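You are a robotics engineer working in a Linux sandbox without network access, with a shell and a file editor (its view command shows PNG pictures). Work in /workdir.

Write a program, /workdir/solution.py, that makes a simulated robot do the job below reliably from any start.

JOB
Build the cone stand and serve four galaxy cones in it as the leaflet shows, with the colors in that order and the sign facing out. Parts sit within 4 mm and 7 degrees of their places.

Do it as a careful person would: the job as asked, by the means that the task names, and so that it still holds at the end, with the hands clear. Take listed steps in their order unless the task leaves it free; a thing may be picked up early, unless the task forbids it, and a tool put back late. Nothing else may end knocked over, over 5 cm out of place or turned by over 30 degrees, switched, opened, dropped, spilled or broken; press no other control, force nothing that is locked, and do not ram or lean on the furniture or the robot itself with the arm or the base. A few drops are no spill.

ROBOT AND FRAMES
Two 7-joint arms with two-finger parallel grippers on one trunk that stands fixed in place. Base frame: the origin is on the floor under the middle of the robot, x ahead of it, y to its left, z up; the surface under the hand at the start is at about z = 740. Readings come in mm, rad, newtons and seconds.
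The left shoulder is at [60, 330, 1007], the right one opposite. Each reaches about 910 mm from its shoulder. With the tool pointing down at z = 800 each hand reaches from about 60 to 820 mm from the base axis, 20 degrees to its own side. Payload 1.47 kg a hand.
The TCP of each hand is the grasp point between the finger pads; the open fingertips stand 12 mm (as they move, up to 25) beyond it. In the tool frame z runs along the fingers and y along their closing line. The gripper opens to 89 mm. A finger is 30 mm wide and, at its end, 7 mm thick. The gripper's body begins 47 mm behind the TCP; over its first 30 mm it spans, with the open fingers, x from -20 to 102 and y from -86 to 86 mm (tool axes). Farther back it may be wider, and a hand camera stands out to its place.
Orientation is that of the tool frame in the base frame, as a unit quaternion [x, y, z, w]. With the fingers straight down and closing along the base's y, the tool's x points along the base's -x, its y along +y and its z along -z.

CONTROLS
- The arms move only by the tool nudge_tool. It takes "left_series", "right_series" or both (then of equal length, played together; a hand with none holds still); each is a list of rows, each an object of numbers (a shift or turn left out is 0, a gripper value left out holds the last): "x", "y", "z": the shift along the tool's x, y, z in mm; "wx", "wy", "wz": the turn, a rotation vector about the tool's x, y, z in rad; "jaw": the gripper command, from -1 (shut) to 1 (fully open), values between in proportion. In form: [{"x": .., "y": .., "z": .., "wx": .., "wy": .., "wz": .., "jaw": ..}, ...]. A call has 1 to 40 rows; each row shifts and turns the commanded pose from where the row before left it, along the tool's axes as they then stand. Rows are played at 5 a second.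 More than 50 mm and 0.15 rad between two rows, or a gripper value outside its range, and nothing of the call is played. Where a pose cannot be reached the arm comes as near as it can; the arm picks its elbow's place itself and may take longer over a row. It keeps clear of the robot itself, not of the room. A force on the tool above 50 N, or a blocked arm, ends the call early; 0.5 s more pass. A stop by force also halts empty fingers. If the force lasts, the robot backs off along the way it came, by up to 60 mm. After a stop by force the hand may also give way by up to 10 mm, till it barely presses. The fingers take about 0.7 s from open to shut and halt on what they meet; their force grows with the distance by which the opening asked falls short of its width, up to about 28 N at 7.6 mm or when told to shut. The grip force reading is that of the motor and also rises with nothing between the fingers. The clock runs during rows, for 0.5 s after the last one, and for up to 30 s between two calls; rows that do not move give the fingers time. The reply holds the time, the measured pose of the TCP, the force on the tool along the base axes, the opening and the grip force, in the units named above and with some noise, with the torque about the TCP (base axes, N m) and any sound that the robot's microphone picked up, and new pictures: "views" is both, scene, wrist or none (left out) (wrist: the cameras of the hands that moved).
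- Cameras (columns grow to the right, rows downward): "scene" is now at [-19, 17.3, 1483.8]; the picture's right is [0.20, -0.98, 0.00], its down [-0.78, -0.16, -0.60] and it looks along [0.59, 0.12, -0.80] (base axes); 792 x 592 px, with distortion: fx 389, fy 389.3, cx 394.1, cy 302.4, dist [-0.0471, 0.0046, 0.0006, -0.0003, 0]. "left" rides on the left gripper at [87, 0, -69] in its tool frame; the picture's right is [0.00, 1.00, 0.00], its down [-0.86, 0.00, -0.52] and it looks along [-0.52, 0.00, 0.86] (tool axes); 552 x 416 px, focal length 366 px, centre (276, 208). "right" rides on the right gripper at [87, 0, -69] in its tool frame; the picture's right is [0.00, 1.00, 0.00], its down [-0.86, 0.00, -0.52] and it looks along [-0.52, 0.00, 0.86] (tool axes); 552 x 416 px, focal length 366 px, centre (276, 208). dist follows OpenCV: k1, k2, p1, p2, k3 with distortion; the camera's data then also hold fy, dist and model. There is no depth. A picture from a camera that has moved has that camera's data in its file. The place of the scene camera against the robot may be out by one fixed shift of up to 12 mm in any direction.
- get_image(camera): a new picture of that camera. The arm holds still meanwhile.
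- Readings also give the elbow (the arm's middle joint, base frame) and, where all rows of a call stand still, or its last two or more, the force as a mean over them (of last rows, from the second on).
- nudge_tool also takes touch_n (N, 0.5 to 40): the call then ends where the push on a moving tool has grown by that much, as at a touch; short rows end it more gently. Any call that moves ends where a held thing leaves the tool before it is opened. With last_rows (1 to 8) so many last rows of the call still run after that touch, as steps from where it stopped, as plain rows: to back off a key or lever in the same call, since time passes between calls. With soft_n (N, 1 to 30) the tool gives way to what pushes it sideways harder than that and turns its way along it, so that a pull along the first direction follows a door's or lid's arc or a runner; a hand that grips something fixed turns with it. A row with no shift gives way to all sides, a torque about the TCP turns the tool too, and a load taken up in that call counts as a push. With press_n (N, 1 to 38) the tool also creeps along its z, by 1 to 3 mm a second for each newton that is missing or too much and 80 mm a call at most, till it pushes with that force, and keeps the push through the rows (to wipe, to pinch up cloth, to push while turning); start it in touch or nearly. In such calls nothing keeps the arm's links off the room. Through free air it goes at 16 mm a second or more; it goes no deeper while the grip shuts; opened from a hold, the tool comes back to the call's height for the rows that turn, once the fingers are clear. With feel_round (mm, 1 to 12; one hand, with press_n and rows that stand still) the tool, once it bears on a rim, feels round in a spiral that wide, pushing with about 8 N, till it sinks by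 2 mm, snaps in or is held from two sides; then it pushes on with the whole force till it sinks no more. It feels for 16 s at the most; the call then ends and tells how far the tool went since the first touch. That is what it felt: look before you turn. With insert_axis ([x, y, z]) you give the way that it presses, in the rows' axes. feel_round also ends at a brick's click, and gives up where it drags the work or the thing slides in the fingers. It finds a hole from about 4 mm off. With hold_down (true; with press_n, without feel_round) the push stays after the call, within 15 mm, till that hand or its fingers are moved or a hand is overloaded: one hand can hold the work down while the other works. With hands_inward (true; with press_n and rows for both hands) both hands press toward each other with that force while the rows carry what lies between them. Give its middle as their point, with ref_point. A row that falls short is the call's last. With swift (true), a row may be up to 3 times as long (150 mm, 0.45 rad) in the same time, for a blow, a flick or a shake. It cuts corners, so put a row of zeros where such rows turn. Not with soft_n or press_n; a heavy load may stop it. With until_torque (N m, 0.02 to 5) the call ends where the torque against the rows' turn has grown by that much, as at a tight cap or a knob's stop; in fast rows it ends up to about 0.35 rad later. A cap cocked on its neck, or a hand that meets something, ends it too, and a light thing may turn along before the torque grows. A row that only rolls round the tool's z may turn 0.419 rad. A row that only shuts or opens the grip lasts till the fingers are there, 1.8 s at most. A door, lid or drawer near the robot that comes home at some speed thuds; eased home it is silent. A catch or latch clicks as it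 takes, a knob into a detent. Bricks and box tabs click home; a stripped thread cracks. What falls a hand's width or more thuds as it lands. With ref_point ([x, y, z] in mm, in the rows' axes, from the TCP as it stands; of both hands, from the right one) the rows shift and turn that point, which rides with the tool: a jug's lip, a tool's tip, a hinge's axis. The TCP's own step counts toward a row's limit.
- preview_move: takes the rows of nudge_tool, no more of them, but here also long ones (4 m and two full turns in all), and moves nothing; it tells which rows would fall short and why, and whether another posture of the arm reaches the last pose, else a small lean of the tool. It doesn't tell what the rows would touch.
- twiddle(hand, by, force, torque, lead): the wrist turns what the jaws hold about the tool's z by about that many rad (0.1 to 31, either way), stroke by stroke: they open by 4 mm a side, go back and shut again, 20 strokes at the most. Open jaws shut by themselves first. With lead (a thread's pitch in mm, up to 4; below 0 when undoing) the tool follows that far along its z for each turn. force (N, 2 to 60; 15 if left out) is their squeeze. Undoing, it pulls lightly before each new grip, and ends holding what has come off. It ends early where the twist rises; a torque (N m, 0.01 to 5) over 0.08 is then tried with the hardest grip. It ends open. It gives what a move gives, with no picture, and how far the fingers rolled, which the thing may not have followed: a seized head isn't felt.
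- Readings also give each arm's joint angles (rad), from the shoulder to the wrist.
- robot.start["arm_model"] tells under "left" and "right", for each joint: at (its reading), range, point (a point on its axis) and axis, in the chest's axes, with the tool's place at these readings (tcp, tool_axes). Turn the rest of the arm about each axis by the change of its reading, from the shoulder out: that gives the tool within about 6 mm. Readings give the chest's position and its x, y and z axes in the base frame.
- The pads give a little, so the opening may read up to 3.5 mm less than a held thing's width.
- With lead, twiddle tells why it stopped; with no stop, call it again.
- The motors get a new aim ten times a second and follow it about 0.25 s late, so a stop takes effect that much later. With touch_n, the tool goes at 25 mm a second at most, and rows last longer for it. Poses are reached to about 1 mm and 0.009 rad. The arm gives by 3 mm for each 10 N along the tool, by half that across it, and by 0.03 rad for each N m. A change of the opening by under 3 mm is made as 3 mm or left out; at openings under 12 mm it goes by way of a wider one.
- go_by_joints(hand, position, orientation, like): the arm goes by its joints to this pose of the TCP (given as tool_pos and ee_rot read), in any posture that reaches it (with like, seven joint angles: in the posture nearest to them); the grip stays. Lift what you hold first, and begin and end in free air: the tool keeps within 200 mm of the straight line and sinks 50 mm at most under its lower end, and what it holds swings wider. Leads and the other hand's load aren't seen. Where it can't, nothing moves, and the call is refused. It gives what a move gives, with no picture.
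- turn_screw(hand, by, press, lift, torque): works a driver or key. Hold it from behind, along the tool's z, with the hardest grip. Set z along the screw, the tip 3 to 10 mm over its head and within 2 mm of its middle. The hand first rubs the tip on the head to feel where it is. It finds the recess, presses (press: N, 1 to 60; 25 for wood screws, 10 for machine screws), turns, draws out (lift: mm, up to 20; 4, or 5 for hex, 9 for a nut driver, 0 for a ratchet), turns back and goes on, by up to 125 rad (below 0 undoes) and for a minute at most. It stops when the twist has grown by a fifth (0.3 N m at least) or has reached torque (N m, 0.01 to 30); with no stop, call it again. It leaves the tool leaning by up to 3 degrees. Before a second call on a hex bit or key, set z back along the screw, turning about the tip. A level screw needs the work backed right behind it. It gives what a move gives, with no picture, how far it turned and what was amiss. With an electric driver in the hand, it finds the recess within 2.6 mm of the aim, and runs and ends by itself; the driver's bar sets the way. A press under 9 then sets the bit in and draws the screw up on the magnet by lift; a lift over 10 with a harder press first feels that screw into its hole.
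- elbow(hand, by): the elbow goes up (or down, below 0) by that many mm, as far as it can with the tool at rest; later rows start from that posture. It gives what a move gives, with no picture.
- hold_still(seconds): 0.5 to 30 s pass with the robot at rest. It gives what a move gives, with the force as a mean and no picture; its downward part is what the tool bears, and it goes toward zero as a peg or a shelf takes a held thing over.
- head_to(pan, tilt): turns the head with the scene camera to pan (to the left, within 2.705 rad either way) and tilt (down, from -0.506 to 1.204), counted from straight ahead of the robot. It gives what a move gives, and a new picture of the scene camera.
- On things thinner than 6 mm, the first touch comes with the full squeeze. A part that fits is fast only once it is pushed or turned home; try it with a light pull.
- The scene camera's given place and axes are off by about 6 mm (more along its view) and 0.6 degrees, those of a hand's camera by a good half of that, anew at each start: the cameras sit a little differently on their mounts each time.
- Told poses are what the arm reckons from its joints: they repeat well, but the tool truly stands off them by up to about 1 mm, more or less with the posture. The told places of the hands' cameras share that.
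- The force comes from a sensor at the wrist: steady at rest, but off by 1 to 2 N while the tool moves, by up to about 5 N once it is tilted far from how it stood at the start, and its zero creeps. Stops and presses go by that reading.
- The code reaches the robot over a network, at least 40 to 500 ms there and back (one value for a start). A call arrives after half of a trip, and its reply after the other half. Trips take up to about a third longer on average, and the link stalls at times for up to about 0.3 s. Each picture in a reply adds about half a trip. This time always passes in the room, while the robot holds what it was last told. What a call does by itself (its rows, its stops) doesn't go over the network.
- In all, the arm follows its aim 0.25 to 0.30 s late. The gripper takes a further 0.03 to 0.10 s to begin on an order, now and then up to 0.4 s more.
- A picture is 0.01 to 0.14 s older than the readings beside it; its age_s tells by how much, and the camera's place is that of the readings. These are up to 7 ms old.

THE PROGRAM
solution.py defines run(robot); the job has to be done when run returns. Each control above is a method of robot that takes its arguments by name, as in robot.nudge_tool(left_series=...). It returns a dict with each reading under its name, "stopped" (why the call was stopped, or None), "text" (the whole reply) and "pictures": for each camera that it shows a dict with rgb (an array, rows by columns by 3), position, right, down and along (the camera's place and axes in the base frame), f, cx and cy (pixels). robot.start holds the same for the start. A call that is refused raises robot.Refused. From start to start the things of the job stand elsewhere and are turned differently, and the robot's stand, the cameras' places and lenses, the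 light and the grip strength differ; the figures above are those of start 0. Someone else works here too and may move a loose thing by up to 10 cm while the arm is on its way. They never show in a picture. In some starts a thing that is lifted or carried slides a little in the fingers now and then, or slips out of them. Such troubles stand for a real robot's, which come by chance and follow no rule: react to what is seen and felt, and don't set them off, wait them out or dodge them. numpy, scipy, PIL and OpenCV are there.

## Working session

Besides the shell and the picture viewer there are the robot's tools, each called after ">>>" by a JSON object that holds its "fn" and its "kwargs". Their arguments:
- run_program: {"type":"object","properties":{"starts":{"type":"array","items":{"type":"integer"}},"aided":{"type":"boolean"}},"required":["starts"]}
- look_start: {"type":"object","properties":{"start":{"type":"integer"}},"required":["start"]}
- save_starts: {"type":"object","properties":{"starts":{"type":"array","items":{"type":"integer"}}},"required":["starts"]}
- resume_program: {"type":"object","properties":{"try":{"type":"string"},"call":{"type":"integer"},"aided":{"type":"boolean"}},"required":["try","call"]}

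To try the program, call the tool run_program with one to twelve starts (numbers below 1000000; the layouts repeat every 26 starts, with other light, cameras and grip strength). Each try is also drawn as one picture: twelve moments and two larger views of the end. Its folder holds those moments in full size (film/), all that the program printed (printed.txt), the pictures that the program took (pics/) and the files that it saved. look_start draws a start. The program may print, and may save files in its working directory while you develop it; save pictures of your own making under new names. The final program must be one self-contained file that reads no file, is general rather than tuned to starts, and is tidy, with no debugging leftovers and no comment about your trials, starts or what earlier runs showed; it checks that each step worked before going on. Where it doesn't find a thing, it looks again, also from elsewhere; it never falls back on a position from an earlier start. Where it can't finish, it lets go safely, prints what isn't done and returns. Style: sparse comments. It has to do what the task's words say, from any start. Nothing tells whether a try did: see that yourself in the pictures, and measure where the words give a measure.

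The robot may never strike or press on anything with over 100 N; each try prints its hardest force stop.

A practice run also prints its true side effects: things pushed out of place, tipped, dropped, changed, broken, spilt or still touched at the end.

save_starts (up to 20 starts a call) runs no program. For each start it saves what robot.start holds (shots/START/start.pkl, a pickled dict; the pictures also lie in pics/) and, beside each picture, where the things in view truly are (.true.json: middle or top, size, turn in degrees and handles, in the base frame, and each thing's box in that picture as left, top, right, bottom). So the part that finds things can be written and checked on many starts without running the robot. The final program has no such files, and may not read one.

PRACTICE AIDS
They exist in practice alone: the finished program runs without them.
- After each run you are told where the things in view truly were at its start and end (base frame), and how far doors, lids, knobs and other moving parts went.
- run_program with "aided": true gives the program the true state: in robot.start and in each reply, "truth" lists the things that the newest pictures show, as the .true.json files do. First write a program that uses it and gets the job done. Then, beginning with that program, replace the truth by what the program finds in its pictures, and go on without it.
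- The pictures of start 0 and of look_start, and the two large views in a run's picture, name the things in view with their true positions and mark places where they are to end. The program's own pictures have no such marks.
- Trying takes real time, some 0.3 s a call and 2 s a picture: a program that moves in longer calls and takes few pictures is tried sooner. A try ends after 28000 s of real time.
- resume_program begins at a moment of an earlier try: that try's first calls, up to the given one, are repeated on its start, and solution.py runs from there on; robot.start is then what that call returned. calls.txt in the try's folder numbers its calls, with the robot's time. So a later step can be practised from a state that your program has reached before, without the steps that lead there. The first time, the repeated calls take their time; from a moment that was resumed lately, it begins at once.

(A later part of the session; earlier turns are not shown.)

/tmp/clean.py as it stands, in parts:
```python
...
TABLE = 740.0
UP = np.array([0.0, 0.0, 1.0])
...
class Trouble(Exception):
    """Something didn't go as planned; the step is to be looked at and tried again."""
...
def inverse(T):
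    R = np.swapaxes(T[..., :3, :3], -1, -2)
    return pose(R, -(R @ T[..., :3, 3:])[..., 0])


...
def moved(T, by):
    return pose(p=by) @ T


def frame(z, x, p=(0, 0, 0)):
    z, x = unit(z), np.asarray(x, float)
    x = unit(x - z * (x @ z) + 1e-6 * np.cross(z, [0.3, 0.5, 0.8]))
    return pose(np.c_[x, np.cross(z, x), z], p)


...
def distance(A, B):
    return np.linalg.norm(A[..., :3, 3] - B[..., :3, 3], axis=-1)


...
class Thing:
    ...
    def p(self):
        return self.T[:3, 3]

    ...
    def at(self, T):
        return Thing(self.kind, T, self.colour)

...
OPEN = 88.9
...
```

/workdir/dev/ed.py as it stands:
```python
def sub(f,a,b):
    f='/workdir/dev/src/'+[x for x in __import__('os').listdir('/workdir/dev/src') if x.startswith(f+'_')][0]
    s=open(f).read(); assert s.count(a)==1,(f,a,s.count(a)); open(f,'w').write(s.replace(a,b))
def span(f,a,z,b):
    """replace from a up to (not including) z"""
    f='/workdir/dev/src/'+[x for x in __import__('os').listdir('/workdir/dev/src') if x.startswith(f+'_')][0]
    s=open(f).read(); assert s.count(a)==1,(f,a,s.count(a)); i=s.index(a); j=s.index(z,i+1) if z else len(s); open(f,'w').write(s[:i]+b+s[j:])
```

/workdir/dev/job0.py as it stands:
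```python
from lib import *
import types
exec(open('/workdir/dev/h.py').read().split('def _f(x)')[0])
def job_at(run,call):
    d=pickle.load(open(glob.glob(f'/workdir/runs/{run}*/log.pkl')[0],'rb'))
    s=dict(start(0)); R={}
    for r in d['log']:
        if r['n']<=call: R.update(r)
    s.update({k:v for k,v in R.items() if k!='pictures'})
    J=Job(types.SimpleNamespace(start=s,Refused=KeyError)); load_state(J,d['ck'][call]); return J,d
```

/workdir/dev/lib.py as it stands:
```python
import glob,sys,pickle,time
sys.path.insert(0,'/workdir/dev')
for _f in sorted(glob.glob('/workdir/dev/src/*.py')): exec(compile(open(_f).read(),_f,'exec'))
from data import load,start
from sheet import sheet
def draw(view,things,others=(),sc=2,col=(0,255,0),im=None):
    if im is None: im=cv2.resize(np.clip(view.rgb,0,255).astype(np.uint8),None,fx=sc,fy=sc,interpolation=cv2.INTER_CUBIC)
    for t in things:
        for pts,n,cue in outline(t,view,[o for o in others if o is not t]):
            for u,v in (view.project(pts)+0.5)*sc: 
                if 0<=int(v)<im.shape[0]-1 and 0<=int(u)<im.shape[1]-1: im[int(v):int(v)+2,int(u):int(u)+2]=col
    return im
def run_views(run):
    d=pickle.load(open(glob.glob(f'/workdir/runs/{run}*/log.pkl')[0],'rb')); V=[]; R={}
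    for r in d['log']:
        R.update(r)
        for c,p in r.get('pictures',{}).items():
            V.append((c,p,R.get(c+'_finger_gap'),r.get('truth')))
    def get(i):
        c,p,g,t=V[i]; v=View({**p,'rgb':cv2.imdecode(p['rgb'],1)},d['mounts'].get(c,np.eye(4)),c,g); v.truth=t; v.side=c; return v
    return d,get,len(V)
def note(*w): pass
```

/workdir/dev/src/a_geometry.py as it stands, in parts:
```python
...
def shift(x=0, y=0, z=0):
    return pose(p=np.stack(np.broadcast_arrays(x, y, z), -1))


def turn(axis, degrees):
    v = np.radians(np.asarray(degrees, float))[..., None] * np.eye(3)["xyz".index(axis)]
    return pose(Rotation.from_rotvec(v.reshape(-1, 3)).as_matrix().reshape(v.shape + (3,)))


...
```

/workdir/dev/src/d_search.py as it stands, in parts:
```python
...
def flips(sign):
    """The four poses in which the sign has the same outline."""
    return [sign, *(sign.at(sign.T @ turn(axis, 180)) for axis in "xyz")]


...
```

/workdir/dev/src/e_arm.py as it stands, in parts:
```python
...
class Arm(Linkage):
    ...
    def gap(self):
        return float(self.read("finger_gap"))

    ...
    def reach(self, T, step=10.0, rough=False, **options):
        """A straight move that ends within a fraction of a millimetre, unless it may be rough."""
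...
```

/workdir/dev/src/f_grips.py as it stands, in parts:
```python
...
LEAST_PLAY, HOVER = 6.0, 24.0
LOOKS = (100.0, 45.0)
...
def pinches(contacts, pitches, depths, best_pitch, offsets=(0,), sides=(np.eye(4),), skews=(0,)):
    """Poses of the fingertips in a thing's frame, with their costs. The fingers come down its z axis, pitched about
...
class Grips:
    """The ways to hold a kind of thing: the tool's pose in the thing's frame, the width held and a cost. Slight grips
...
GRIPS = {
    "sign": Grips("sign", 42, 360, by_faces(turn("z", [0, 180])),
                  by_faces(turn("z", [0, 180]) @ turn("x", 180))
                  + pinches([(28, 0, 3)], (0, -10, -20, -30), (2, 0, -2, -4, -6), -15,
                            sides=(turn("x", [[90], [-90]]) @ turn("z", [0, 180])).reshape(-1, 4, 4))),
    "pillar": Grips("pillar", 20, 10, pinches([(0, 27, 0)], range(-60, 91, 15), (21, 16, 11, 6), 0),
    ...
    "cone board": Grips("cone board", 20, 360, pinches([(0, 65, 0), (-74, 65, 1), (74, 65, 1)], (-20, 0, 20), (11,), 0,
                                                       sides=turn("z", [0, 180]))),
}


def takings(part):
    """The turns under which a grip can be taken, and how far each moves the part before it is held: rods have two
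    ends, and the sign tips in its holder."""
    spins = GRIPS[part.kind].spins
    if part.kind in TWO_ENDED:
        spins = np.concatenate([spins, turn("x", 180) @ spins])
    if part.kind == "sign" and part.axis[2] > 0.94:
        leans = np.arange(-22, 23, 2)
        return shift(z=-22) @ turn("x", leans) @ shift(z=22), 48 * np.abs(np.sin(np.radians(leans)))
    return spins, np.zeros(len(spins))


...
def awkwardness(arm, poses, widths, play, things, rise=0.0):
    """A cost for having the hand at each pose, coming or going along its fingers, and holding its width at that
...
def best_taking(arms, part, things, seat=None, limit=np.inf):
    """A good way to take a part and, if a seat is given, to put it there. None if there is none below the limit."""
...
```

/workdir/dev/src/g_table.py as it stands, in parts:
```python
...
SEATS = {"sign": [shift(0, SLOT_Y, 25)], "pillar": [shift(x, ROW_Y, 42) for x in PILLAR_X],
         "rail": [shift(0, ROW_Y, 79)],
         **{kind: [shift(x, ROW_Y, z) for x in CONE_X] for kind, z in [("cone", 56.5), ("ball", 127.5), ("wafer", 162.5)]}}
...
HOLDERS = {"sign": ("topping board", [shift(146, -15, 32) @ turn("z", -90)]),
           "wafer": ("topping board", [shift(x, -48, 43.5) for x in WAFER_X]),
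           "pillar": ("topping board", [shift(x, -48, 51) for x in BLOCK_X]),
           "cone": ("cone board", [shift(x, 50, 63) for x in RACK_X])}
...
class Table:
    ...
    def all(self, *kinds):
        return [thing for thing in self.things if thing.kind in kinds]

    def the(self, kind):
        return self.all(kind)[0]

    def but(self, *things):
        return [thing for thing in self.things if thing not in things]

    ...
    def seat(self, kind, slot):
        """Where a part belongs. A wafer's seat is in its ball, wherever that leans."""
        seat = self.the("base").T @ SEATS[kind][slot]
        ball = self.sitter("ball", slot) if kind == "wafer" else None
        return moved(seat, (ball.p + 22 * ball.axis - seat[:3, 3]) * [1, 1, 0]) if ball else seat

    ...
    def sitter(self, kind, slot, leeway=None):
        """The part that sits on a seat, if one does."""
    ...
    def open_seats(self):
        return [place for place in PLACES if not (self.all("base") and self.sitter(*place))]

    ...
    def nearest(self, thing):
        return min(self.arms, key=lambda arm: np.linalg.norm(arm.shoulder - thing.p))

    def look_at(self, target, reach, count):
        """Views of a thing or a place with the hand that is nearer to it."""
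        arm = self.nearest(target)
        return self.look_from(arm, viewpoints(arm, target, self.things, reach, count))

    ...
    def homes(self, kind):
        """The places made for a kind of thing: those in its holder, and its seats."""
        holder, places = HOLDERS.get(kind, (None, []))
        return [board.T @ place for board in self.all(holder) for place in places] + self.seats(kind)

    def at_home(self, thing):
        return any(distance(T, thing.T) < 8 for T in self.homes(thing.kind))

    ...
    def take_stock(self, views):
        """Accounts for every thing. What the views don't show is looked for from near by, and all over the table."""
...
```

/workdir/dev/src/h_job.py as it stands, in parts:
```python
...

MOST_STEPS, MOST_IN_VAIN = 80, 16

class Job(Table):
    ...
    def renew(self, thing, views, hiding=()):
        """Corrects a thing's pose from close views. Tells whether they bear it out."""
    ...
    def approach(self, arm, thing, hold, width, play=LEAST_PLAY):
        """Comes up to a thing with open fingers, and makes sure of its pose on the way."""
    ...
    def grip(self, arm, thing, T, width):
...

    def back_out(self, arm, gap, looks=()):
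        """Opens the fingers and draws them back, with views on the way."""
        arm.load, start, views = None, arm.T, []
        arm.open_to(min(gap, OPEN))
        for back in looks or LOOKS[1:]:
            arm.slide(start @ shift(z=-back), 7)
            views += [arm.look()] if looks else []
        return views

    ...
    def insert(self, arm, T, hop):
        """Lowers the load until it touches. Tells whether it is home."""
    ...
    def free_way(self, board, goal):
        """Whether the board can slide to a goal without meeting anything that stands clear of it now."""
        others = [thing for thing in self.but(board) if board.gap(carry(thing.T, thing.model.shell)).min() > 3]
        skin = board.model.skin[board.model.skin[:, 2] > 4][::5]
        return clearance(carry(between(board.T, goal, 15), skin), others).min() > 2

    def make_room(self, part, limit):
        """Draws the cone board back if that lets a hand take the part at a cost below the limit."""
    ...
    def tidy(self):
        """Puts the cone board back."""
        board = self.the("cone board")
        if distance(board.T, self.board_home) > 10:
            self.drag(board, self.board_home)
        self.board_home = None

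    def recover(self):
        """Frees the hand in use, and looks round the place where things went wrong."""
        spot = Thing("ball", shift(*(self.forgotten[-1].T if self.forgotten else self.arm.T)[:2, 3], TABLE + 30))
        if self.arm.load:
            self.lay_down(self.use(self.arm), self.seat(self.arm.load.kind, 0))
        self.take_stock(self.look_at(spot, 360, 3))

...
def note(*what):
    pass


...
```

```bash
cd /workdir/dev; export OMP_NUM_THREADS=1 OPENBLAS_NUM_THREADS=1; cat x1.py; cat build.py; cat > /tmp/e1.py <<'EOF'
import sys
sys.path.insert(0,'/workdir/dev')
from ed import *
sub('f', '''                                                       sides=turn("z", [0, 180]))),
}''', '''                                                       sides=turn("z", [0, 180]))),
    "topping board": Grips("topping board", 14, 360, pinches([(x, 18, 0) for x in (-148, -110, -75)], range(-60, 61, 20),
                                                             (9, 4, -2), 0, sides=shift(y=[-48]) @ turn("z", [0, 180]))),
}''')
EOF
sed -n 1,60p src/a_geometry.py
```

```text
_adv=Job.advance
def adv(s):
    if len(s.open_seats())<8: raise SystemExit
    _adv(s)
def build(s,_b=Job.build):
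    Job.advance=adv
    try: _b(s)
    except SystemExit: pass
Job.build=build
import glob,sys,pickle
src=''.join(open(f).read().rstrip('\n')+'\n' if i==0 else '\n\n'+open(f).read().strip('\n')+'\n' for i,f in enumerate(sorted(glob.glob('/workdir/dev/src/*.py'))))
for extra in sys.argv[1:]:
    if ':' in extra:
        run,n=extra.split(':'); ck=pickle.load(open(glob.glob(f'/workdir/runs/{run}*/log.pkl')[0],'rb'))['ck']
        src+=f'\n_STATE=({n},{ck[int(n)]!r})\n'
    else: src+='\n\n'+open('/workdir/dev/'+extra).read()
open('/workdir/solution.py','w').write(src)
"""Builds the cone stand and serves four galaxy cones in it. Lengths are in mm."""
import collections
import contextlib
import itertools

import cv2
import numpy as np
from scipy.optimize import least_squares, linear_sum_assignment
from scipy.spatial.transform import Rotation

TABLE = 740.0
UP = np.array([0.0, 0.0, 1.0])
HANDS = ("left", "right")


class Trouble(Exception):
    """Something didn't go as planned; the step is to be looked at and tried again."""


class NoWay(Trouble):
    """The hand has no clear way on, and has touched nothing."""


class Stuck(Exception):
    """The job can't be finished."""


# ---------------------------------------------------------------- geometry

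def unit(v):
    v = np.asarray(v, float)
    return v / np.maximum(np.linalg.norm(v, axis=-1, keepdims=True), 1e-12)


def pose(R=np.eye(3), p=(0, 0, 0)):
    R, p = np.asarray(R, float), np.asarray(p, float)
    T = np.zeros(np.broadcast_shapes(R.shape[:-2], p.shape[:-1]) + (4, 4))
    T[..., :3, :3], T[..., :3, 3], T[..., 3, 3] = R, p, 1
    return T


def shift(x=0, y=0, z=0):
    return pose(p=np.stack(np.broadcast_arrays(x, y, z), -1))


def turn(axis, degrees):
    v = np.radians(np.asarray(degrees, float))[..., None] * np.eye(3)["xyz".index(axis)]
    return pose(Rotation.from_rotvec(v.reshape(-1, 3)).as_matrix().reshape(v.shape + (3,)))


def twist(d):
    return pose(Rotation.from_rotvec(d[3:6]).as_matrix(), d[:3])


def untwist(T):
    return np.r_[T[:3, 3], Rotation.from_matrix(T[:3, :3]).as_rotvec()]


def inverse(T):
    R = np.swapaxes(T[..., :3, :3], -1, -2)
```

```bash
cd /workdir/dev; export OMP_NUM_THREADS=1 OPENBLAS_NUM_THREADS=1; cat >> /tmp/e1.py <<'EOF'
sub('f', "            if len(held) < 3:\n", "            if len(held) < 3 or np.ptp(y[held]) > OPEN - 5:\n")
sub('h', '''        """Slides the cone board over the table by its rack."""
        arm, grips, others = self.nearest(board), GRIPS[board.kind], self.but(board)
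        cost = grips.cost + sum(awkwardness(arm, T @ grips.T, grips.width, LEAST_PLAY, others) for T in (board.T, goal))
''', '''        """Slides a board over the table with what is on it."""
        arm, grips, cargo = self.nearest(board), GRIPS[board.kind], self.cargo(board)
        cost = grips.cost + sum(awkwardness(arm, T @ grips.T, grips.width, LEAST_PLAY, self.slid(board, T))
                                for T in (board.T, goal))
''')
sub('h', '''            board.T = frame(UP, after[:3, 0], [*after[:2, 3], TABLE])
''', '''            motion = frame(UP, after[:3, 0], [*after[:2, 3], TABLE]) @ inverse(board.T)
            for thing in (board, *cargo):
                thing.T = motion @ thing.T
''')
sub('h', '''    def drag(self, board, goal):''', '''    def cargo(self, board):
        return [part for part in self.all(*SEATS) if board.gap(np.r_[part.p[:2], TABLE + 3]) < 0]

    def slid(self, board, goal):
        """The other things as they would be with a board at a goal."""
        cargo = self.cargo(board)
        return [*self.but(board, *cargo), *(part.at(goal @ inverse(board.T) @ part.T) for part in cargo)]

    def drag(self, board, goal):''')
span('h', '''    def make_room(self, part, limit):''', '''    def tidy(self):''', '''    def make_room(self, part, limit):
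        """Draws a board nearer if that lets a hand take the part at a cost below the limit."""
        if self.board_home is None and part.kind == "cone" and self.sitter("rail", 0):
            board, ways = self.the("cone board"), (110, 80, 50)
        elif part.kind == "sign" and self.the("topping board") not in self.drawn and self.at_home(part):
            board, ways = self.the("topping board"), (40, 25)
        else:
            return False
        for way in ways:
            goal = moved(board.T, -way * board.T[:3, 0] * np.sign(board.T[0, 0]))
            things = [*self.slid(board, goal), board.at(goal)]
            then = min(things, key=lambda thing: (thing.kind != part.kind, distance(thing.T, part.T)))
            if self.free_way(board, goal) and best_taking(self.arms, part, things, limit=limit):
                note("drag", way, limit)
                self.board_home = board.T
                self.drag(board, goal)
                self.take_stock(self.look_at(part, 260, 2))
                return True
        return False

''') if 0 else None
EOF
python3 /tmp/e1.py; grep -n "board_home" src/*.py
```

```text
src/h_job.py:16:    arm = board_home = None
src/h_job.py:355:        if self.board_home is None and part.kind == "cone" and self.sitter("rail", 0):
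src/h_job.py:361:                    self.board_home = board.T
src/h_job.py:370:        if distance(board.T, self.board_home) > 10:
src/h_job.py:371:            self.drag(board, self.board_home)
src/h_job.py:372:        self.board_home = None
src/h_job.py:398:                elif self.board_home is not None and all(kind != "cone" for kind, _ in self.open_seats()):
```

```bash
cd /workdir/dev; export OMP_NUM_THREADS=1 OPENBLAS_NUM_THREADS=1; cat > /tmp/e1.py <<'EOF'
import sys
sys.path.insert(0,'/workdir/dev')
from ed import *
span('h', '''    def cargo(self, board):''', '''    def back_out(self''', '''    def slid(self, board, goal):
        """Each thing as it would be with a board at a goal: what is on the board goes along."""
        cargo = [board, *(part for part in self.all(*SEATS) if board.gap(np.r_[part.p[:2], TABLE + 3]) < 0)]
        return {thing: thing.at(goal @ inverse(board.T) @ thing.T if thing in cargo else thing.T) for thing in self.things}

    def drag(self, board, goal):
        """Slides a board over the table by a block on it."""
        arm, grips = self.nearest(board), GRIPS[board.kind]
        cost = grips.cost
        for things in (self.slid(board, board.T), self.slid(board, goal)):
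            poses = things.pop(board).T @ grips.T
            cost = cost + awkwardness(arm, poses, grips.width, LEAST_PLAY, list(things.values()))
        if cost.min() == np.inf:
            raise Trouble(f"no hand can get at the {board}")
        hold, width = grips.T[cost.argmin()], grips.width[cost.argmin()]
        self.approach(arm, board, hold, width)
        self.grip(arm, board, board.T @ hold, width)
        before = arm.T
        try:
            arm.reach(goal @ inverse(board.T) @ before, 4, rough=True, touch_n=25)
        finally:
            after = arm.T @ inverse(before) @ board.T
            for thing, there in self.slid(board, frame(UP, after[:3, 0], [*after[:2, 3], TABLE])).items():
                thing.T = there.T
            views = self.back_out(arm, width + GRIPS[board.kind].play, LOOKS[::-1])
        self.renew(board, views)

''')
span('h', '''    def make_room(self, part, limit):''', '''    def recover(self):''', '''    def make_room(self, part, limit):
        """Draws a board nearer if that lets a hand take the part at a cost below the limit."""
        if self.drawn or part.kind not in DRAWS:
            return False
        board = self.the(HOLDERS[part.kind][0])
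        for way in DRAWS[part.kind]:
            goal = moved(board.T, -way * board.T[:3, 0] * np.sign(board.T[0, 0]))
            things = self.slid(board, goal)
            if self.free_way(board, goal) and best_taking(self.arms, things.pop(part), list(things.values()), limit=limit):
                note("drag", way, limit)
                self.drawn = part.kind, board.T
                self.drag(board, goal)
                self.take_stock(self.look_at(part, 260, 2))
                return True
        return False

    def tidy(self):
        """Puts back the board that was drawn nearer."""
        kind, home = self.drawn
        board = self.the(HOLDERS[kind][0])
        if distance(board.T, home) > 10:
            self.drag(board, home)
        self.drawn = None

''')
sub('h', "    arm = board_home = None", "    arm = drawn = None")
sub('h', '''elif self.board_home is not None and all(kind != "cone" for kind, _ in self.open_seats()):''', '''elif self.drawn and all(kind != self.drawn[0] for kind, _ in self.open_seats()):''')
sub('h', '''MOST_STEPS, MOST_IN_VAIN''', '''# How far its board may be drawn nearer to get at a part.
DRAWS = {"sign": (60, 40, 25), "cone": (110, 80, 50)}

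MOST_STEPS, MOST_IN_VAIN''')
EOF
python3 /tmp/e1.py; cat > /tmp/s2.py <<'EOF'
import sys; sys.path.insert(0,'/workdir/dev')
from job0 import *
J,d=job_at('048_start285',73)
s=J.the('sign'); s.T=max(flips(s),key=lambda x:np.sum((x.T*J.homes('sign')[0])[:3,:3])).T
board=J.the('topping board'); g=GRIPS[board.kind]; print(len(g.T),np.unique(g.width.round()))
for way in (60,40,25):
    goal=moved(board.T,-way*board.T[:3,0]); th=J.slid(board,goal); p=th.pop(s); th=list(th.values())
    t=best_taking(J.arms,p,th,J.seat('sign',0)); t2=best_taking(J.arms,p,th)
    print(way,J.free_way(board,goal),t and (round(t.cost,1),t.arm.side), t2 and round(t2.cost,1))
arm=J.nearest(board); print(arm.side)
for extra in ([],[Thing('pillar',T) for T in J.homes('pillar')[:2]]):
    cost=g.cost+awkwardness(arm,board.T@g.T,g.width,6,J.but(board)+extra); i=cost.argmin(); print(cost[i],g.T[i].round(2),np.sum(cost<np.inf))
EOF
python3 /tmp/s2.py
```

```text
29 [32. 72.]
60 True (np.float64(14.4), 'left') 8.7
40 True (np.float64(18.4), 'left') 11.6
25 True None 14.0
right
0.2338711269052876 [[   1.      0.      0.   -148.  ]
 [   0.     -1.     -0.    -48.  ]
 [   0.      0.     -1.     33.55]
 [   0.      0.      0.      1.  ]] 14
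6.821078591614899 [[   0.77   -0.      0.64 -165.07]
 [   0.     -1.     -0.    -48.  ]
 [   0.64    0.     -0.77   38.34]
 [   0.      0.      0.      1.  ]] 1
```

```bash
cd /workdir/dev; export OMP_NUM_THREADS=1 OPENBLAS_NUM_THREADS=1; cat > /tmp/e1.py <<'EOF'
import sys
sys.path.insert(0,'/workdir/dev')
from ed import *
span('f', '''    "topping board": Grips(''', '''def takings(part)''', '''    "topping board": Grips("topping board", 16, 360,
                           pinches([(x, 18, 0) for x in (-150, -140, -110, -75)], range(-45, 46, 15), (8, 5, 2), 0,
                                   sides=shift(y=[-48]) @ turn("z", [0, 180]))),
}


''')
sub('h','"sign": (60, 40, 25)','"sign": (80, 55, 30)')
EOF
python3 /tmp/e1.py; sed -i 's/(60,40,25)/(80,55,30)/' /tmp/s2.py; python3 /tmp/s2.py; cat > x2.py <<'EOF'
_adv=Job.advance
def adv(s):
    if s.sitter('sign',0): raise SystemExit
    _adv(s)
def build(s,_b=Job.build):
    Job.advance=adv
    try: _b(s)
    except SystemExit: pass
Job.build=build
EOF
python3 build.py h.py x2.py
```

```text
50 [32. 72.]
80 True (np.float64(12.4), 'left') 5.8
55 True (np.float64(15.0), 'left') 9.2
30 True (np.float64(21.4), 'left') 13.2
right
0.16145925834485528 [[   1.      0.      0.   -150.  ]
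 [   0.     -1.     -0.    -48.  ]
 [   0.      0.     -1.     34.55]
 [   0.      0.      0.      1.  ]] 24
6.4075595436255925 [[   0.87   -0.      0.5  -161.28]
 [   0.     -1.     -0.    -48.  ]
 [   0.5     0.     -0.87   37.53]
 [   0.      0.      0.      1.  ]] 3
```

```bash
cd /workdir/dev; export OMP_NUM_THREADS=1 OPENBLAS_NUM_THREADS=1; cat > /tmp/s3.py <<'EOF'
import sys; sys.path.insert(0,'/workdir/dev')
from job0 import *
g=GRIPS['topping board']
for T,w,c in zip(g.T,g.width,g.cost):
    if w>40: print(T[:3,3].round(1),T[:3,2].round(2),w,c)
EOF
python3 /tmp/s3.py
```

```text
[107.4  40.   27.6] [ 0.26  0.   -0.97] 72.00000000000001 0.5
[112.6  40.   27.6] [-0.26  0.   -0.97] 72.0 0.5
[116.5  40.   29.2] [-0.5   0.   -0.87] 72.00000000000001 1.6
[121.3  40.   29.3] [-0.71  0.   -0.71] 72.0 2.7
```

```bash
cd /workdir/dev; export OMP_NUM_THREADS=1 OPENBLAS_NUM_THREADS=1; cat > /tmp/e1.py <<'EOF'
import sys
sys.path.insert(0,'/workdir/dev')
from ed import *
span('f', '''    "topping board": Grips(''', '''def takings(part)''', '''    "topping board": Grips("topping board", 16, 360,
                           pinches([(x, 18, abs(x) / 40) for x in (-40, -30, 0, 30, 40)], range(-45, 46, 15), (8, 5), 0,
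                                   sides=shift(-110) @ turn("z", [0, 180]))),
}


''')
EOF
python3 /tmp/e1.py; python3 /tmp/s2.py; python3 /tmp/s3.py; python3 build.py h.py x2.py
```

```text
40 [32.]
80 True (np.float64(12.4), 'left') 5.8
55 True (np.float64(15.0), 'left') 9.2
30 True (np.float64(21.4), 'left') 13.2
right
0.18255717365378157 [[   1.      0.      0.   -110.  ]
 [   0.     -1.     -0.    -48.  ]
 [   0.      0.     -1.     34.55]
 [   0.      0.      0.      1.  ]] 20
inf [[   0.97    0.     -0.26 -144.94]
 [   0.     -1.     -0.    -48.  ]
 [  -0.26    0.     -0.97   36.89]
 [   0.      0.      0.      1.  ]] 0
```

```bash
cd /workdir/dev; export OMP_NUM_THREADS=1 OPENBLAS_NUM_THREADS=1; sed -i 's/range(-45, 46, 15), (8, 5), 0,$/range(-45, 46, 15), (8, 5, 2), 0,/' src/f_grips.py; python3 /tmp/s2.py | tail -4; python3 /tmp/s3.py; python3 build.py h.py x2.py
```

```text
7.4075595436255925 [[   0.87   -0.      0.5  -161.28]
 [   0.     -1.     -0.    -48.  ]
 [   0.5     0.     -0.87   37.53]
 [   0.      0.      0.      1.  ]] 6
```

>>> {"fn": "run_program", "kwargs": {"starts": [285,311,337,363], "aided": true}}

```text
start 285: the program ran to its end; ended at 398 s after 187 calls; force stops 0; side effects: none; picture: runs/049_start285/film.png
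truly, at the start (base frame, mm): cone stand base middle [621.0, 285.0, 749.0], turned 173.0 degrees; galaxy sign middle [847.0, -65.0, 772.0], turned -90.0 degrees; stand pillar middle [456.0, 132.0, 782.0], turned -48.0 degrees; stand pillar middle [705.0, 170.0, 782.0], turned 168.0 degrees; holed rail middle [630.0, 456.0, 764.0], turned -4.0 degrees; waffle cone middle [499.0, 656.0, 754.0], turned 88.0 degrees; blue ice cream ball middle [584.0, 151.0, 762.0], turned 169.0 degrees; wafer roll middle [666.0, -98.0, 783.0], turned -90.0 degrees; waffle cone middle [429.0, 573.0, 761.0], turned -94.0 degrees; pink ice cream ball middle [518.0, 62.0, 762.0], turned -101.0 degrees; wafer roll middle [702.0, -98.0, 783.0], turned -90.0 degrees; waffle cone middle [808.0, 607.0, 754.0], turned -152.0 degrees; black ice cream ball middle [742.0, 103.0, 762.0], turned 128.0 degrees; wafer roll middle [738.0, -98.0, 783.0], turned -90.0 degrees; waffle cone middle [717.0, 626.0, 754.0], turned -132.0 degrees; purple ice cream ball middle [737.0, -161.0, 762.0], turned -174.0 degrees
truly, at the end (base frame, mm): cone stand base middle [621.0, 285.0, 749.0], turned 173.0 degrees; galaxy sign middle [625.0, 327.0, 774.0], turned 173.0 degrees; stand pillar middle [456.0, 132.0, 782.0], turned -48.0 degrees; stand pillar middle [705.0, 170.0, 782.0], turned 168.0 degrees; holed rail middle [630.0, 456.0, 764.0], turned -4.0 degrees; waffle cone middle [499.0, 656.0, 754.0], turned 88.0 degrees; blue ice cream ball middle [584.0, 151.0, 762.0], turned 169.0 degrees; wafer roll middle [664.0, -97.0, 783.0], turned -90.0 degrees; waffle cone middle [429.0, 573.0, 761.0], turned -94.0 degrees; pink ice cream ball middle [518.0, 62.0, 762.0], turned -101.0 degrees; wafer roll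 middle [700.0, -97.0, 783.0], turned -90.0 degrees; waffle cone middle [808.0, 607.0, 754.0], turned -152.0 degrees; black ice cream ball middle [742.0, 103.0, 762.0], turned 128.0 degrees; wafer roll middle [736.0, -97.0, 783.0], turned -90.0 degrees; waffle cone middle [717.0, 626.0, 754.0], turned -132.0 degrees; purple ice cream ball middle [737.0, -161.0, 762.0], turned -174.0 degrees
The stand is built and the four cones are served.

start 311: the program ran to its end; ended at 382 s after 189 calls; force stops 0; side effects: none; picture: runs/049_start311/film.png
truly, at the start (base frame, mm): cone stand base middle [621.0, 285.0, 749.0], turned 173.0 degrees; galaxy sign middle [847.0, -65.0, 772.0], turned -90.0 degrees; stand pillar middle [456.0, 132.0, 782.0], turned -48.0 degrees; stand pillar middle [705.0, 170.0, 782.0], turned 168.0 degrees; holed rail middle [630.0, 456.0, 764.0], turned -4.0 degrees; waffle cone middle [499.0, 656.0, 754.0], turned 88.0 degrees; blue ice cream ball middle [584.0, 151.0, 762.0], turned 169.0 degrees; wafer roll middle [666.0, -98.0, 783.0], turned -90.0 degrees; waffle cone middle [430.0, 572.0, 761.0], turned -94.0 degrees; pink ice cream ball middle [518.0, 62.0, 762.0], turned -101.0 degrees; wafer roll middle [702.0, -98.0, 783.0], turned -90.0 degrees; waffle cone middle [808.0, 607.0, 754.0], turned -152.0 degrees; black ice cream ball middle [742.0, 103.0, 762.0], turned 128.0 degrees; wafer roll middle [738.0, -98.0, 783.0], turned -90.0 degrees; waffle cone middle [718.0, 626.0, 754.0], turned -132.0 degrees; purple ice cream ball middle [737.0, -161.0, 762.0], turned -174.0 degrees
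truly, at the end (base frame, mm): cone stand base middle [621.0, 285.0, 749.0], turned 173.0 degrees; galaxy sign middle [626.0, 327.0, 774.0], turned 174.0 degrees; stand pillar middle [456.0, 132.0, 782.0], turned -48.0 degrees; stand pillar middle [705.0, 170.0, 782.0], turned 168.0 degrees; holed rail middle [630.0, 456.0, 764.0], turned -4.0 degrees; waffle cone middle [499.0, 656.0, 754.0], turned 88.0 degrees; blue ice cream ball middle [584.0, 151.0, 762.0], turned 169.0 degrees; wafer roll middle [663.0, -98.0, 783.0], turned -90.0 degrees; waffle cone middle [430.0, 572.0, 761.0], turned -94.0 degrees; pink ice cream ball middle [518.0, 62.0, 762.0], turned -101.0 degrees; wafer roll middle [699.0, -97.0, 783.0], turned -90.0 degrees; waffle cone middle [808.0, 607.0, 754.0], turned -152.0 degrees; black ice cream ball middle [742.0, 103.0, 762.0], turned 128.0 degrees; wafer roll middle [735.0, -97.0, 783.0], turned -90.0 degrees; waffle cone middle [718.0, 626.0, 754.0], turned -132.0 degrees; purple ice cream ball middle [737.0, -161.0, 762.0], turned -174.0 degrees
The stand is built and the four cones are served.

start 337: the program ran to its end; ended at 428 s after 194 calls; force stops 0; side effects: none; picture: runs/049_start337/film.png
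truly, at the start (base frame, mm): cone stand base middle [621.0, 285.0, 749.0], turned 173.0 degrees; galaxy sign middle [847.0, -65.0, 772.0], turned -90.0 degrees; stand pillar middle [456.0, 132.0, 782.0], turned -48.0 degrees; stand pillar middle [705.0, 170.0, 782.0], turned 168.0 degrees; holed rail middle [630.0, 456.0, 764.0], turned -4.0 degrees; waffle cone middle [499.0, 656.0, 754.0], turned 88.0 degrees; blue ice cream ball middle [584.0, 151.0, 762.0], turned 169.0 degrees; wafer roll middle [666.0, -98.0, 783.0], turned -90.0 degrees; waffle cone middle [429.0, 573.0, 761.0], turned -94.0 degrees; pink ice cream ball middle [518.0, 62.0, 762.0], turned -101.0 degrees; wafer roll middle [702.0, -98.0, 783.0], turned -90.0 degrees; black ice cream ball middle [742.0, 103.0, 762.0], turned 128.0 degrees; wafer roll middle [738.0, -98.0, 783.0], turned -90.0 degrees; waffle cone middle [717.0, 626.0, 754.0], turned -132.0 degrees; purple ice cream ball middle [737.0, -161.0, 762.0], turned -174.0 degrees; wafer roll middle [774.0, -98.0, 783.0], turned -90.0 degrees
truly, at the end (base frame, mm): cone stand base middle [621.0, 285.0, 749.0], turned 173.0 degrees; galaxy sign middle [625.0, 327.0, 774.0], turned 173.0 degrees; stand pillar middle [456.0, 132.0, 782.0], turned -48.0 degrees; stand pillar middle [705.0, 170.0, 782.0], turned 168.0 degrees; holed rail middle [630.0, 456.0, 764.0], turned -4.0 degrees; waffle cone middle [499.0, 656.0, 754.0], turned 88.0 degrees; blue ice cream ball middle [584.0, 151.0, 762.0], turned 169.0 degrees; wafer roll middle [663.0, -95.0, 783.0], turned -89.0 degrees; waffle cone middle [429.0, 573.0, 761.0], turned -94.0 degrees; pink ice cream ball middle [518.0, 62.0, 762.0], turned -101.0 degrees; wafer roll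 middle [699.0, -95.0, 783.0], turned -89.0 degrees; waffle cone middle [808.0, 607.0, 754.0], turned -152.0 degrees; black ice cream ball middle [742.0, 103.0, 762.0], turned 128.0 degrees; wafer roll middle [735.0, -95.0, 783.0], turned -90.0 degrees; waffle cone middle [717.0, 626.0, 754.0], turned -132.0 degrees; purple ice cream ball middle [737.0, -161.0, 762.0], turned -174.0 degrees
The stand is built and the four cones are served.

start 363: the program ran to its end; ended at 396 s after 215 calls; force stops 0; side effects: none; picture: runs/049_start363/film.png
truly, at the start (base frame, mm): cone stand base middle [621.0, 285.0, 749.0], turned 173.0 degrees; galaxy sign middle [847.0, -65.0, 772.0], turned -90.0 degrees; stand pillar middle [456.0, 132.0, 782.0], turned -48.0 degrees; stand pillar middle [705.0, 170.0, 782.0], turned 168.0 degrees; holed rail middle [630.0, 456.0, 764.0], turned -4.0 degrees; waffle cone middle [499.0, 656.0, 754.0], turned 88.0 degrees; blue ice cream ball middle [584.0, 151.0, 762.0], turned 169.0 degrees; wafer roll middle [666.0, -98.0, 783.0], turned -90.0 degrees; waffle cone middle [430.0, 572.0, 761.0], turned -94.0 degrees; pink ice cream ball middle [518.0, 62.0, 762.0], turned -101.0 degrees; wafer roll middle [702.0, -98.0, 783.0], turned -90.0 degrees; waffle cone middle [808.0, 607.0, 754.0], turned -152.0 degrees; black ice cream ball middle [742.0, 103.0, 762.0], turned 128.0 degrees; wafer roll middle [738.0, -98.0, 783.0], turned -90.0 degrees; waffle cone middle [718.0, 626.0, 754.0], turned -132.0 degrees; purple ice cream ball middle [737.0, -161.0, 762.0], turned -174.0 degrees
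truly, at the end (base frame, mm): cone stand base middle [621.0, 285.0, 749.0], turned 173.0 degrees; galaxy sign middle [626.0, 326.0, 774.0], turned 174.0 degrees; stand pillar middle [456.0, 132.0, 782.0], turned -48.0 degrees; stand pillar middle [705.0, 170.0, 782.0], turned 168.0 degrees; holed rail middle [630.0, 456.0, 764.0], turned -4.0 degrees; waffle cone middle [499.0, 656.0, 754.0], turned 88.0 degrees; blue ice cream ball middle [584.0, 151.0, 762.0], turned 169.0 degrees; wafer roll middle [666.0, -98.0, 783.0], turned -89.0 degrees; waffle cone middle [430.0, 572.0, 761.0], turned -94.0 degrees; pink ice cream ball middle [518.0, 62.0, 762.0], turned -101.0 degrees; wafer roll middle [702.0, -97.0, 783.0], turned -89.0 degrees; waffle cone middle [808.0, 607.0, 754.0], turned -152.0 degrees; black ice cream ball middle [742.0, 103.0, 762.0], turned 128.0 degrees; wafer roll middle [738.0, -97.0, 783.0], turned -89.0 degrees; waffle cone middle [718.0, 626.0, 754.0], turned -132.0 degrees; purple ice cream ball middle [737.0, -161.0, 762.0], turned -174.0 degrees
The stand is built and the four cones are served.
```

```bash
cd /workdir/dev; for r in ../runs/049_*; do echo $r; grep -v "check\|seek\|still\|step" $r/notes.txt | cut -c1-150; done | head -80
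```

```text
../runs/049_start285
[76 p21 151s] leaflet ['blue', 'pink', 'black', 'purple'] 0.61
[76 p21 151s] drag 80 inf
[85 p22 201s] renew topping board [702.4, -48.3, 740.0] d[0.8, 0.5, -0.0] 0.0deg 0.86
[90 p23 208s] renew topping board [702.5, -48.2, 740.0] d[0.2, 0.1, -0.0] 0.0deg 0.86
[96 p23 219s] low -2.25
[97 p23 220s] gripped topping board@[703, -48, 740] 27.70 0 31.90 32.00
[105 p25 235s] renew topping board [620.2, -47.2, 740.0] d[-0.0, 1.0, 0.0] 0.0deg 0.81
[112 p27 249s] plan sign@[766, -62, 771] 0 True 11.21 left 6.00
[125 p29 289s] renew sign [766.8, -61.0, 772.6] d[1.2, 1.1, 1.5] 0.9deg 0.96 err[1.8, 2.0, 0.6] tilt0.2/0
[130 p30 295s] renew sign [766.9, -61.0, 772.7] d[0.1, -0.0, 0.1] 0.3deg 0.96 err[1.9, 2.0, 0.7] tilt0.3/0
[134 p30 303s] gripped sign@[767, -61, 773] 27.30 0 5.90 6.00
[140 p32 312s] weigh sign [759.3, -60.1, 839.7] d[-0.3, -0.3, 1.9] 2.0deg 0.68 err[1.3, 1.9, 1.7] tilt10.1/10
[143 p33 318s] weigh sign [625.6, 329.1, 807.7] d[-0.1, 0.0, -0.3] 0.3deg 0.66 err[1.6, 2.1, 0.7] tilt0.4/2
[143 p33 318s] stand base [622.3, 287.2, 749.5] d[1.4, 0.5, -0.0] 0.0deg 0.91 248 err[1.3, 2.2, 0.5] tilt0.1/0
[148 p33 327s] insert sign [0.0, 0.0] 1.57 True [-0.1, 0.0, 0.8]
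[159 p36 345s] renew sign [627.2, 328.9, 772.6] d[0.3, 0.3, -3.3] 0.3deg 0.95 err[2.2, 1.9, -1.4] tilt0.2/0
[167 p37 362s] renew topping board [619.8, -47.1, 740.0] d[0.8, 0.5, -0.0] 0.0deg 0.91
[172 p38 369s] renew topping board [619.9, -47.1, 740.0] d[0.2, -0.0, 0.0] 0.0deg 0.86
[178 p38 380s] low -2.05
[179 p38 382s] gripped topping board@[620, -47, 740] 27.80 0 31.90 32.00
[187 p40 397s] renew topping board [700.3, -47.6, 740.0] d[-0.0, -0.3, -0.0] 0.0deg 0.88
cpu 56
../runs/049_start311
[76 p21 142s] leaflet ['blue', 'pink', 'black', 'purple'] 0.46
[76 p21 142s] drag 80 15.16
[85 p22 191s] renew topping board [702.1, -50.8, 740.0] d[1.1, -0.4, -0.0] 0.0deg 0.96
[90 p23 197s] renew topping board [702.5, -50.7, 740.0] d[0.4, 0.1, -0.0] 0.0deg 0.87
[96 p23 207s] low -2.25
[97 p23 208s] gripped topping board@[703, -51, 740] 21.90 0 31.80 32.00
[105 p25 223s] renew topping board [620.6, -50.9, 740.0] d[-0.3, 0.5, 0.0] 0.0deg 0.91
[113 p27 242s] plan sign@[766, -65, 772] 0 True 11.78 left 6.00
[127 p29 279s] renew sign [765.6, -65.0, 772.0] d[-0.3, -0.4, 0.4] 2.0deg 0.97 err[0.6, 0.0, 0.0] tilt1.0/0
[132 p30 285s] renew sign [765.8, -65.2, 771.9] d[0.1, -0.3, -0.1] 0.1deg 0.96 err[0.8, -0.2, -0.1] tilt0.9/0
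[136 p30 292s] gripped sign@[766, -65, 772] 21.70 0 5.90 6.00
[142 p32 300s] weigh sign [756.6, -66.3, 836.1] d[-0.1, 0.1, -0.0] 0.1deg 0.80 err[1.6, -1.3, -0.9] tilt14.2/14
[145 p33 307s] weigh sign [624.9, 325.5, 807.1] d[0.3, -0.1, 0.3] 0.6deg 0.81 err[-0.1, -0.5, -0.9] tilt0.8/1
[145 p33 307s] stand base [621.0, 285.0, 749.4] d[0.3, 0.3, -0.0] 0.0deg 0.82 225 err[-0.0, 0.0, 0.4] tilt0.1/0
[150 p33 317s] insert sign [0.0, 0.0] -0.80 True [0.3, 0.2, 0.3]
[161 p36 333s] renew sign [625.5, 326.7, 774.1] d[-0.1, -0.2, 0.5] 0.5deg 0.98 err[-0.5, -0.3, 0.1] tilt0.2/0
[169 p37 350s] renew topping board [618.4, -51.4, 740.0] d[-2.3, 0.2, -0.0] 0.0deg 0.95
[174 p38 356s] renew topping board [618.4, -50.7, 740.0] d[0.0, 0.7, 0.0] 0.0deg 0.93
[180 p38 366s] low -2.25
[181 p38 367s] gripped topping board@[618, -51, 740] 22.20 0 31.80 32.00
[189 p40 382s] renew topping board [699.8, -49.8, 740.0] d[-0.5, -0.9, -0.0] 0.0deg 0.95
cpu 53
../runs/049_start337
[76 p21 156s] leaflet ['blue', 'pink', 'black', 'purple'] 0.51
[76 p21 156s] drag 80 16.83
[85 p22 206s] renew topping board [702.4, -49.5, 740.0] d[1.2, -0.1, -0.0] 0.0deg 0.96
[90 p23 213s] renew topping board [702.8, -49.5, 740.0] d[0.5, -0.0, 0.0] 0.0deg 0.93
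[96 p23 224s] low -2.55
[97 p23 226s] gripped topping board@[703, -49, 740] 27.80 0 32.00 32.00
[105 p25 242s] renew topping board [620.5, -50.8, 740.0] d[-0.5, -0.2, 0.0] 0.0deg 0.94
[113 p27 264s] plan sign@[765, -65, 771] 0 True 12.34 left 6.00
[126 p29 301s] renew sign [765.3, -66.9, 769.6] d[0.2, -2.0, -1.3] 1.5deg 0.98 err[0.3, -1.9, -2.4] tilt0.2/0
[131 p30 308s] renew sign [765.4, -66.9, 769.5] d[0.0, -0.0, -0.1] 0.2deg 0.97 err[0.4, -1.9, -2.5] tilt0.1/0
[135 p30 317s] gripped sign@[765, -67, 769] 27.20 0 6.00 6.00
[141 p32 326s] weigh sign [756.3, -67.8, 833.2] d[-0.0, 0.1, -0.1] 0.2deg 0.71 err[0.3, -1.8, -3.8] tilt14.4/14
[144 p33 333s] weigh sign [624.8, 327.0, 807.1] d[0.0, -0.2, -0.7] 0.6deg 0.72 err[-1.2, -0.0, -3.9] tilt0.4/0
[144 p33 333s] stand base [621.9, 284.6, 749.4] d[1.6, -0.4, -0.0] 0.0deg 0.93 226 err[0.9, -0.4, 0.4] tilt0.2/0
[149 p33 342s] insert sign [0.0, 0.0] 6.37 True [-0.2, -0.3, 0.2]
[152 p33 347s] insert sign [1.3, -0.2] 6.67 True [0.6, 0.2, 0.8]
[155 p33 353s] insert sign [-1.3, 0.2] 5.07 True [-0.5, 0.1, 0.3]
[166 p36 373s] renew sign [625.2, 326.4, 774.4] d[0.1, 0.0, -5.0] 0.2deg 0.97 err[0.2, -0.6, 0.4] tilt0.2/0
[174 p37 392s] renew topping board [617.7, -50.8, 740.0] d[-1.8, -0.0, -0.0] 0.0deg 0.97
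[179 p38 399s] renew topping board [617.9, -49.8, 740.0] d[0.2, 1.0, 0.0] 0.0deg 0.88
[185 p38 410s] low -1.95
[186 p38 412s] gripped topping board@[618, -50, 740] 28.00 0 32.00 32.00
[194 p40 427s] renew topping board [699.4, -45.9, 740.0] d[-0.0, 0.3, 0.0] 0.0deg 0.86
cpu 55
../runs/049_start363
[73 p21 129s] leaflet ['blue', 'pink', 'black', 'purple'] 0.54
[73 p21 129s] drag 80 15.29
[82 p22 176s] renew topping board [702.6, -49.5, 740.0] d[0.4, 0.8, -0.0] 0.0deg 0.89
[86 p23 181s] renew topping board [702.6, -49.3, 740.0] d[0.0, 0.2, -0.0] 0.0deg 0.84
[92 p23 190s] low -2.55
[93 p23 192s] gripped topping board@[703, -49, 740] 23.00 0 31.90 32.00
[101 p25 205s] renew topping board [623.2, -49.4, 740.0] d[-0.4, 0.1, -0.0] 0.0deg 0.83
[109 p27 224s] plan sign@[767, -64, 771]^[-0.09, -0.02, 1.0] 0 True 9.29 left 6.00
```

```bash
cd /workdir/dev; export OMP_NUM_THREADS=1 OPENBLAS_NUM_THREADS=1; python3 build.py h.py; cat t_slips.py; grep -H "trouble" ../runs/04[1-8]*/notes.txt | grep -v "^../runs/046" | sed 's#../runs/##; s#/notes.txt##' | cut -c1-140
```

```text
"""where and when natural slips happened"""
from lib import *
for f in sorted(sum([glob.glob(f'/workdir/runs/{a}*/notes.txt') for a in sys.argv[1:]],[])):
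    if 'DROPS' in open(f.replace('notes.txt','solution.py')).read(): continue
    L=open(f).read().splitlines(); d=None
    for i,l in enumerate(L):
        if 'is no longer in the' in l:
            d=d or pickle.load(open(f.replace('notes.txt','log.pkl'),'rb')); n=int(l[1:].split()[0]); s='left' if 'left' in l else 'right'
            g=[x for x in L[:i] if 'gripped' in x][-1]; g0=int(g[1:].split()[0]); R={r['n']:r for r in d['log']}
            if n not in R or g0 not in R: continue
            r=R[n]; rows=r['call'][1].get(s+'_series',[])
            print(f.split('/')[-2],l.split('trouble the ')[1].split(' is no')[0],'from',np.round(R[g0][s+'_tool_pos']).astype(int),'at',np.round(r[s+'_tool_pos']).astype(int),f"{r['clock']-R[g0]['clock']:.1f}s calls+{n-g0}",r['call'][0][:5],len(rows),(r['stopped'] or '')[:17],'w',g.split()[-1])
041_start121:[584 p113 1048s] trouble the pink ball is no longer where it was
041_start139:[159 p37 281s] trouble the pillar didn't stay where it was put
041_start150:[91 p24 188s] trouble the sign has to be taken another way
041_start150:[175 p38 321s] trouble the pillar is no longer in the right hand
041_start150:[310 p63 578s] trouble the rail is no longer where it was
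041_start151:[640 p114 920s] trouble the wafer doesn't go in
042_start31:[332 p49 859s] trouble the grip on the sign failed
042_start31:[364 p55 921s] trouble the grip on the sign failed
042_start31:[396 p61 980s] trouble the grip on the sign failed
043_start223:[339 p68 538s] trouble the cone is no longer in the left hand
043_start223:[415 p82 663s] trouble the cone is no longer in the left hand
043_start223:[563 p110 891s] trouble the black ball is no longer in the right hand
043_start223:[672 p131 1045s] trouble the wafer is no longer in the right hand
043_start223:[695 p136 1121s] trouble the sign is no longer where it was
043_start223:[716 p141 1166s] trouble the sign is no longer where it was
043_start223:[747 p147 1236s] trouble the sign is no longer where it was
043_start223:[796 p157 1370s] trouble the wafer is no longer in the right hand
043_start223:[830 p164 1426s] trouble the wafer is no longer in the right hand
043_start223:[863 p169 1498s] trouble the grip on the wafer failed
043_start223:[885 p174 1527s] trouble the wafer is no longer where it was
043_start223:[966 p188 1652s] trouble there is no clear way for the right hand
043_start223:[978 p191 1699s] trouble the wafer didn't stay where it was put
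043_start223:[1059 p206 1823s] trouble the wafer is no longer in the right hand
043_start226:[638 p122 977s] trouble the black ball lies otherwise than it seemed
043_start226:[703 p133 1070s] trouble the wafer is no longer in the right hand
043_start226:[824 p154 1279s] trouble the wafer didn't stay where it was put
043_start230:[372 p76 687s] trouble the cone is no longer in the left hand
043_start233:[95 p24 213s] trouble the right hand was stopped: stopped in row 7 (right hand): the force on the tool changed by as much as wa
043_start233:[432 p78 743s] trouble the cone is no longer in the left hand
043_start233:[616 p113 1045s] trouble the blue ball is no longer in the left hand
043_start233:[715 p132 1216s] trouble the black ball has to be taken another way
043_start233:[759 p140 1279s] trouble the wafer is no longer where it was
043_start233:[915 p169 1559s] trouble the wafer is no longer where it was
043_start233:[948 p175 1619s] trouble the wafer is no longer in the right hand
044_start219:[815 p144 1193s] trouble the wafer doesn't go in
044_start221:[179 p40 297s] trouble the pillar is no longer in the right hand
045_start260:[184 p41 355s] trouble the pillar is no longer in the right hand
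045_start260:[484 p91 882s] trouble the cone is no longer in the left hand
045_start260:[534 p101 983s] trouble the cone is no longer in the left hand
045_start262:[156 p37 256s] trouble the pillar didn't stay where it was put
045_start264:[603 p115 983s] trouble the black ball didn't stay where it was put
045_start265:[433 p86 655s] trouble the right hand fell short by 144 mm
045_start265:[448 p88 681s] trouble the right hand fell short by 126 mm
045_start265:[453 p88 690s] trouble the right hand fell short by 22 mm
045_start265:[465 p90 716s] trouble the right hand fell short by 35 mm
045_start265:[599 p116 901s] trouble the blue ball is no longer where it was
047_start267:[98 p25 211s] trouble the sign is no longer in the right hand
047_start267:[367 p76 669s] trouble the cone is no longer in the left hand
047_start268:[145 p34 271s] trouble the pillar is no longer in the right hand
047_start270:[91 p24 180s] trouble the sign has to be taken another way
047_start272:[196 p44 365s] trouble the pillar didn't stay where it was put
047_start272:[311 p65 583s] trouble there is no clear way for the left hand
047_start272:[377 p79 717s] trouble the cone is no longer where it was
047_start276:[461 p90 759s] trouble the purple ball is no longer in the left hand
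047_start276:[580 p114 958s] trouble the black ball didn't stay where it was put
047_start276:[614 p120 1022s] trouble the black ball is no longer in the left hand
```

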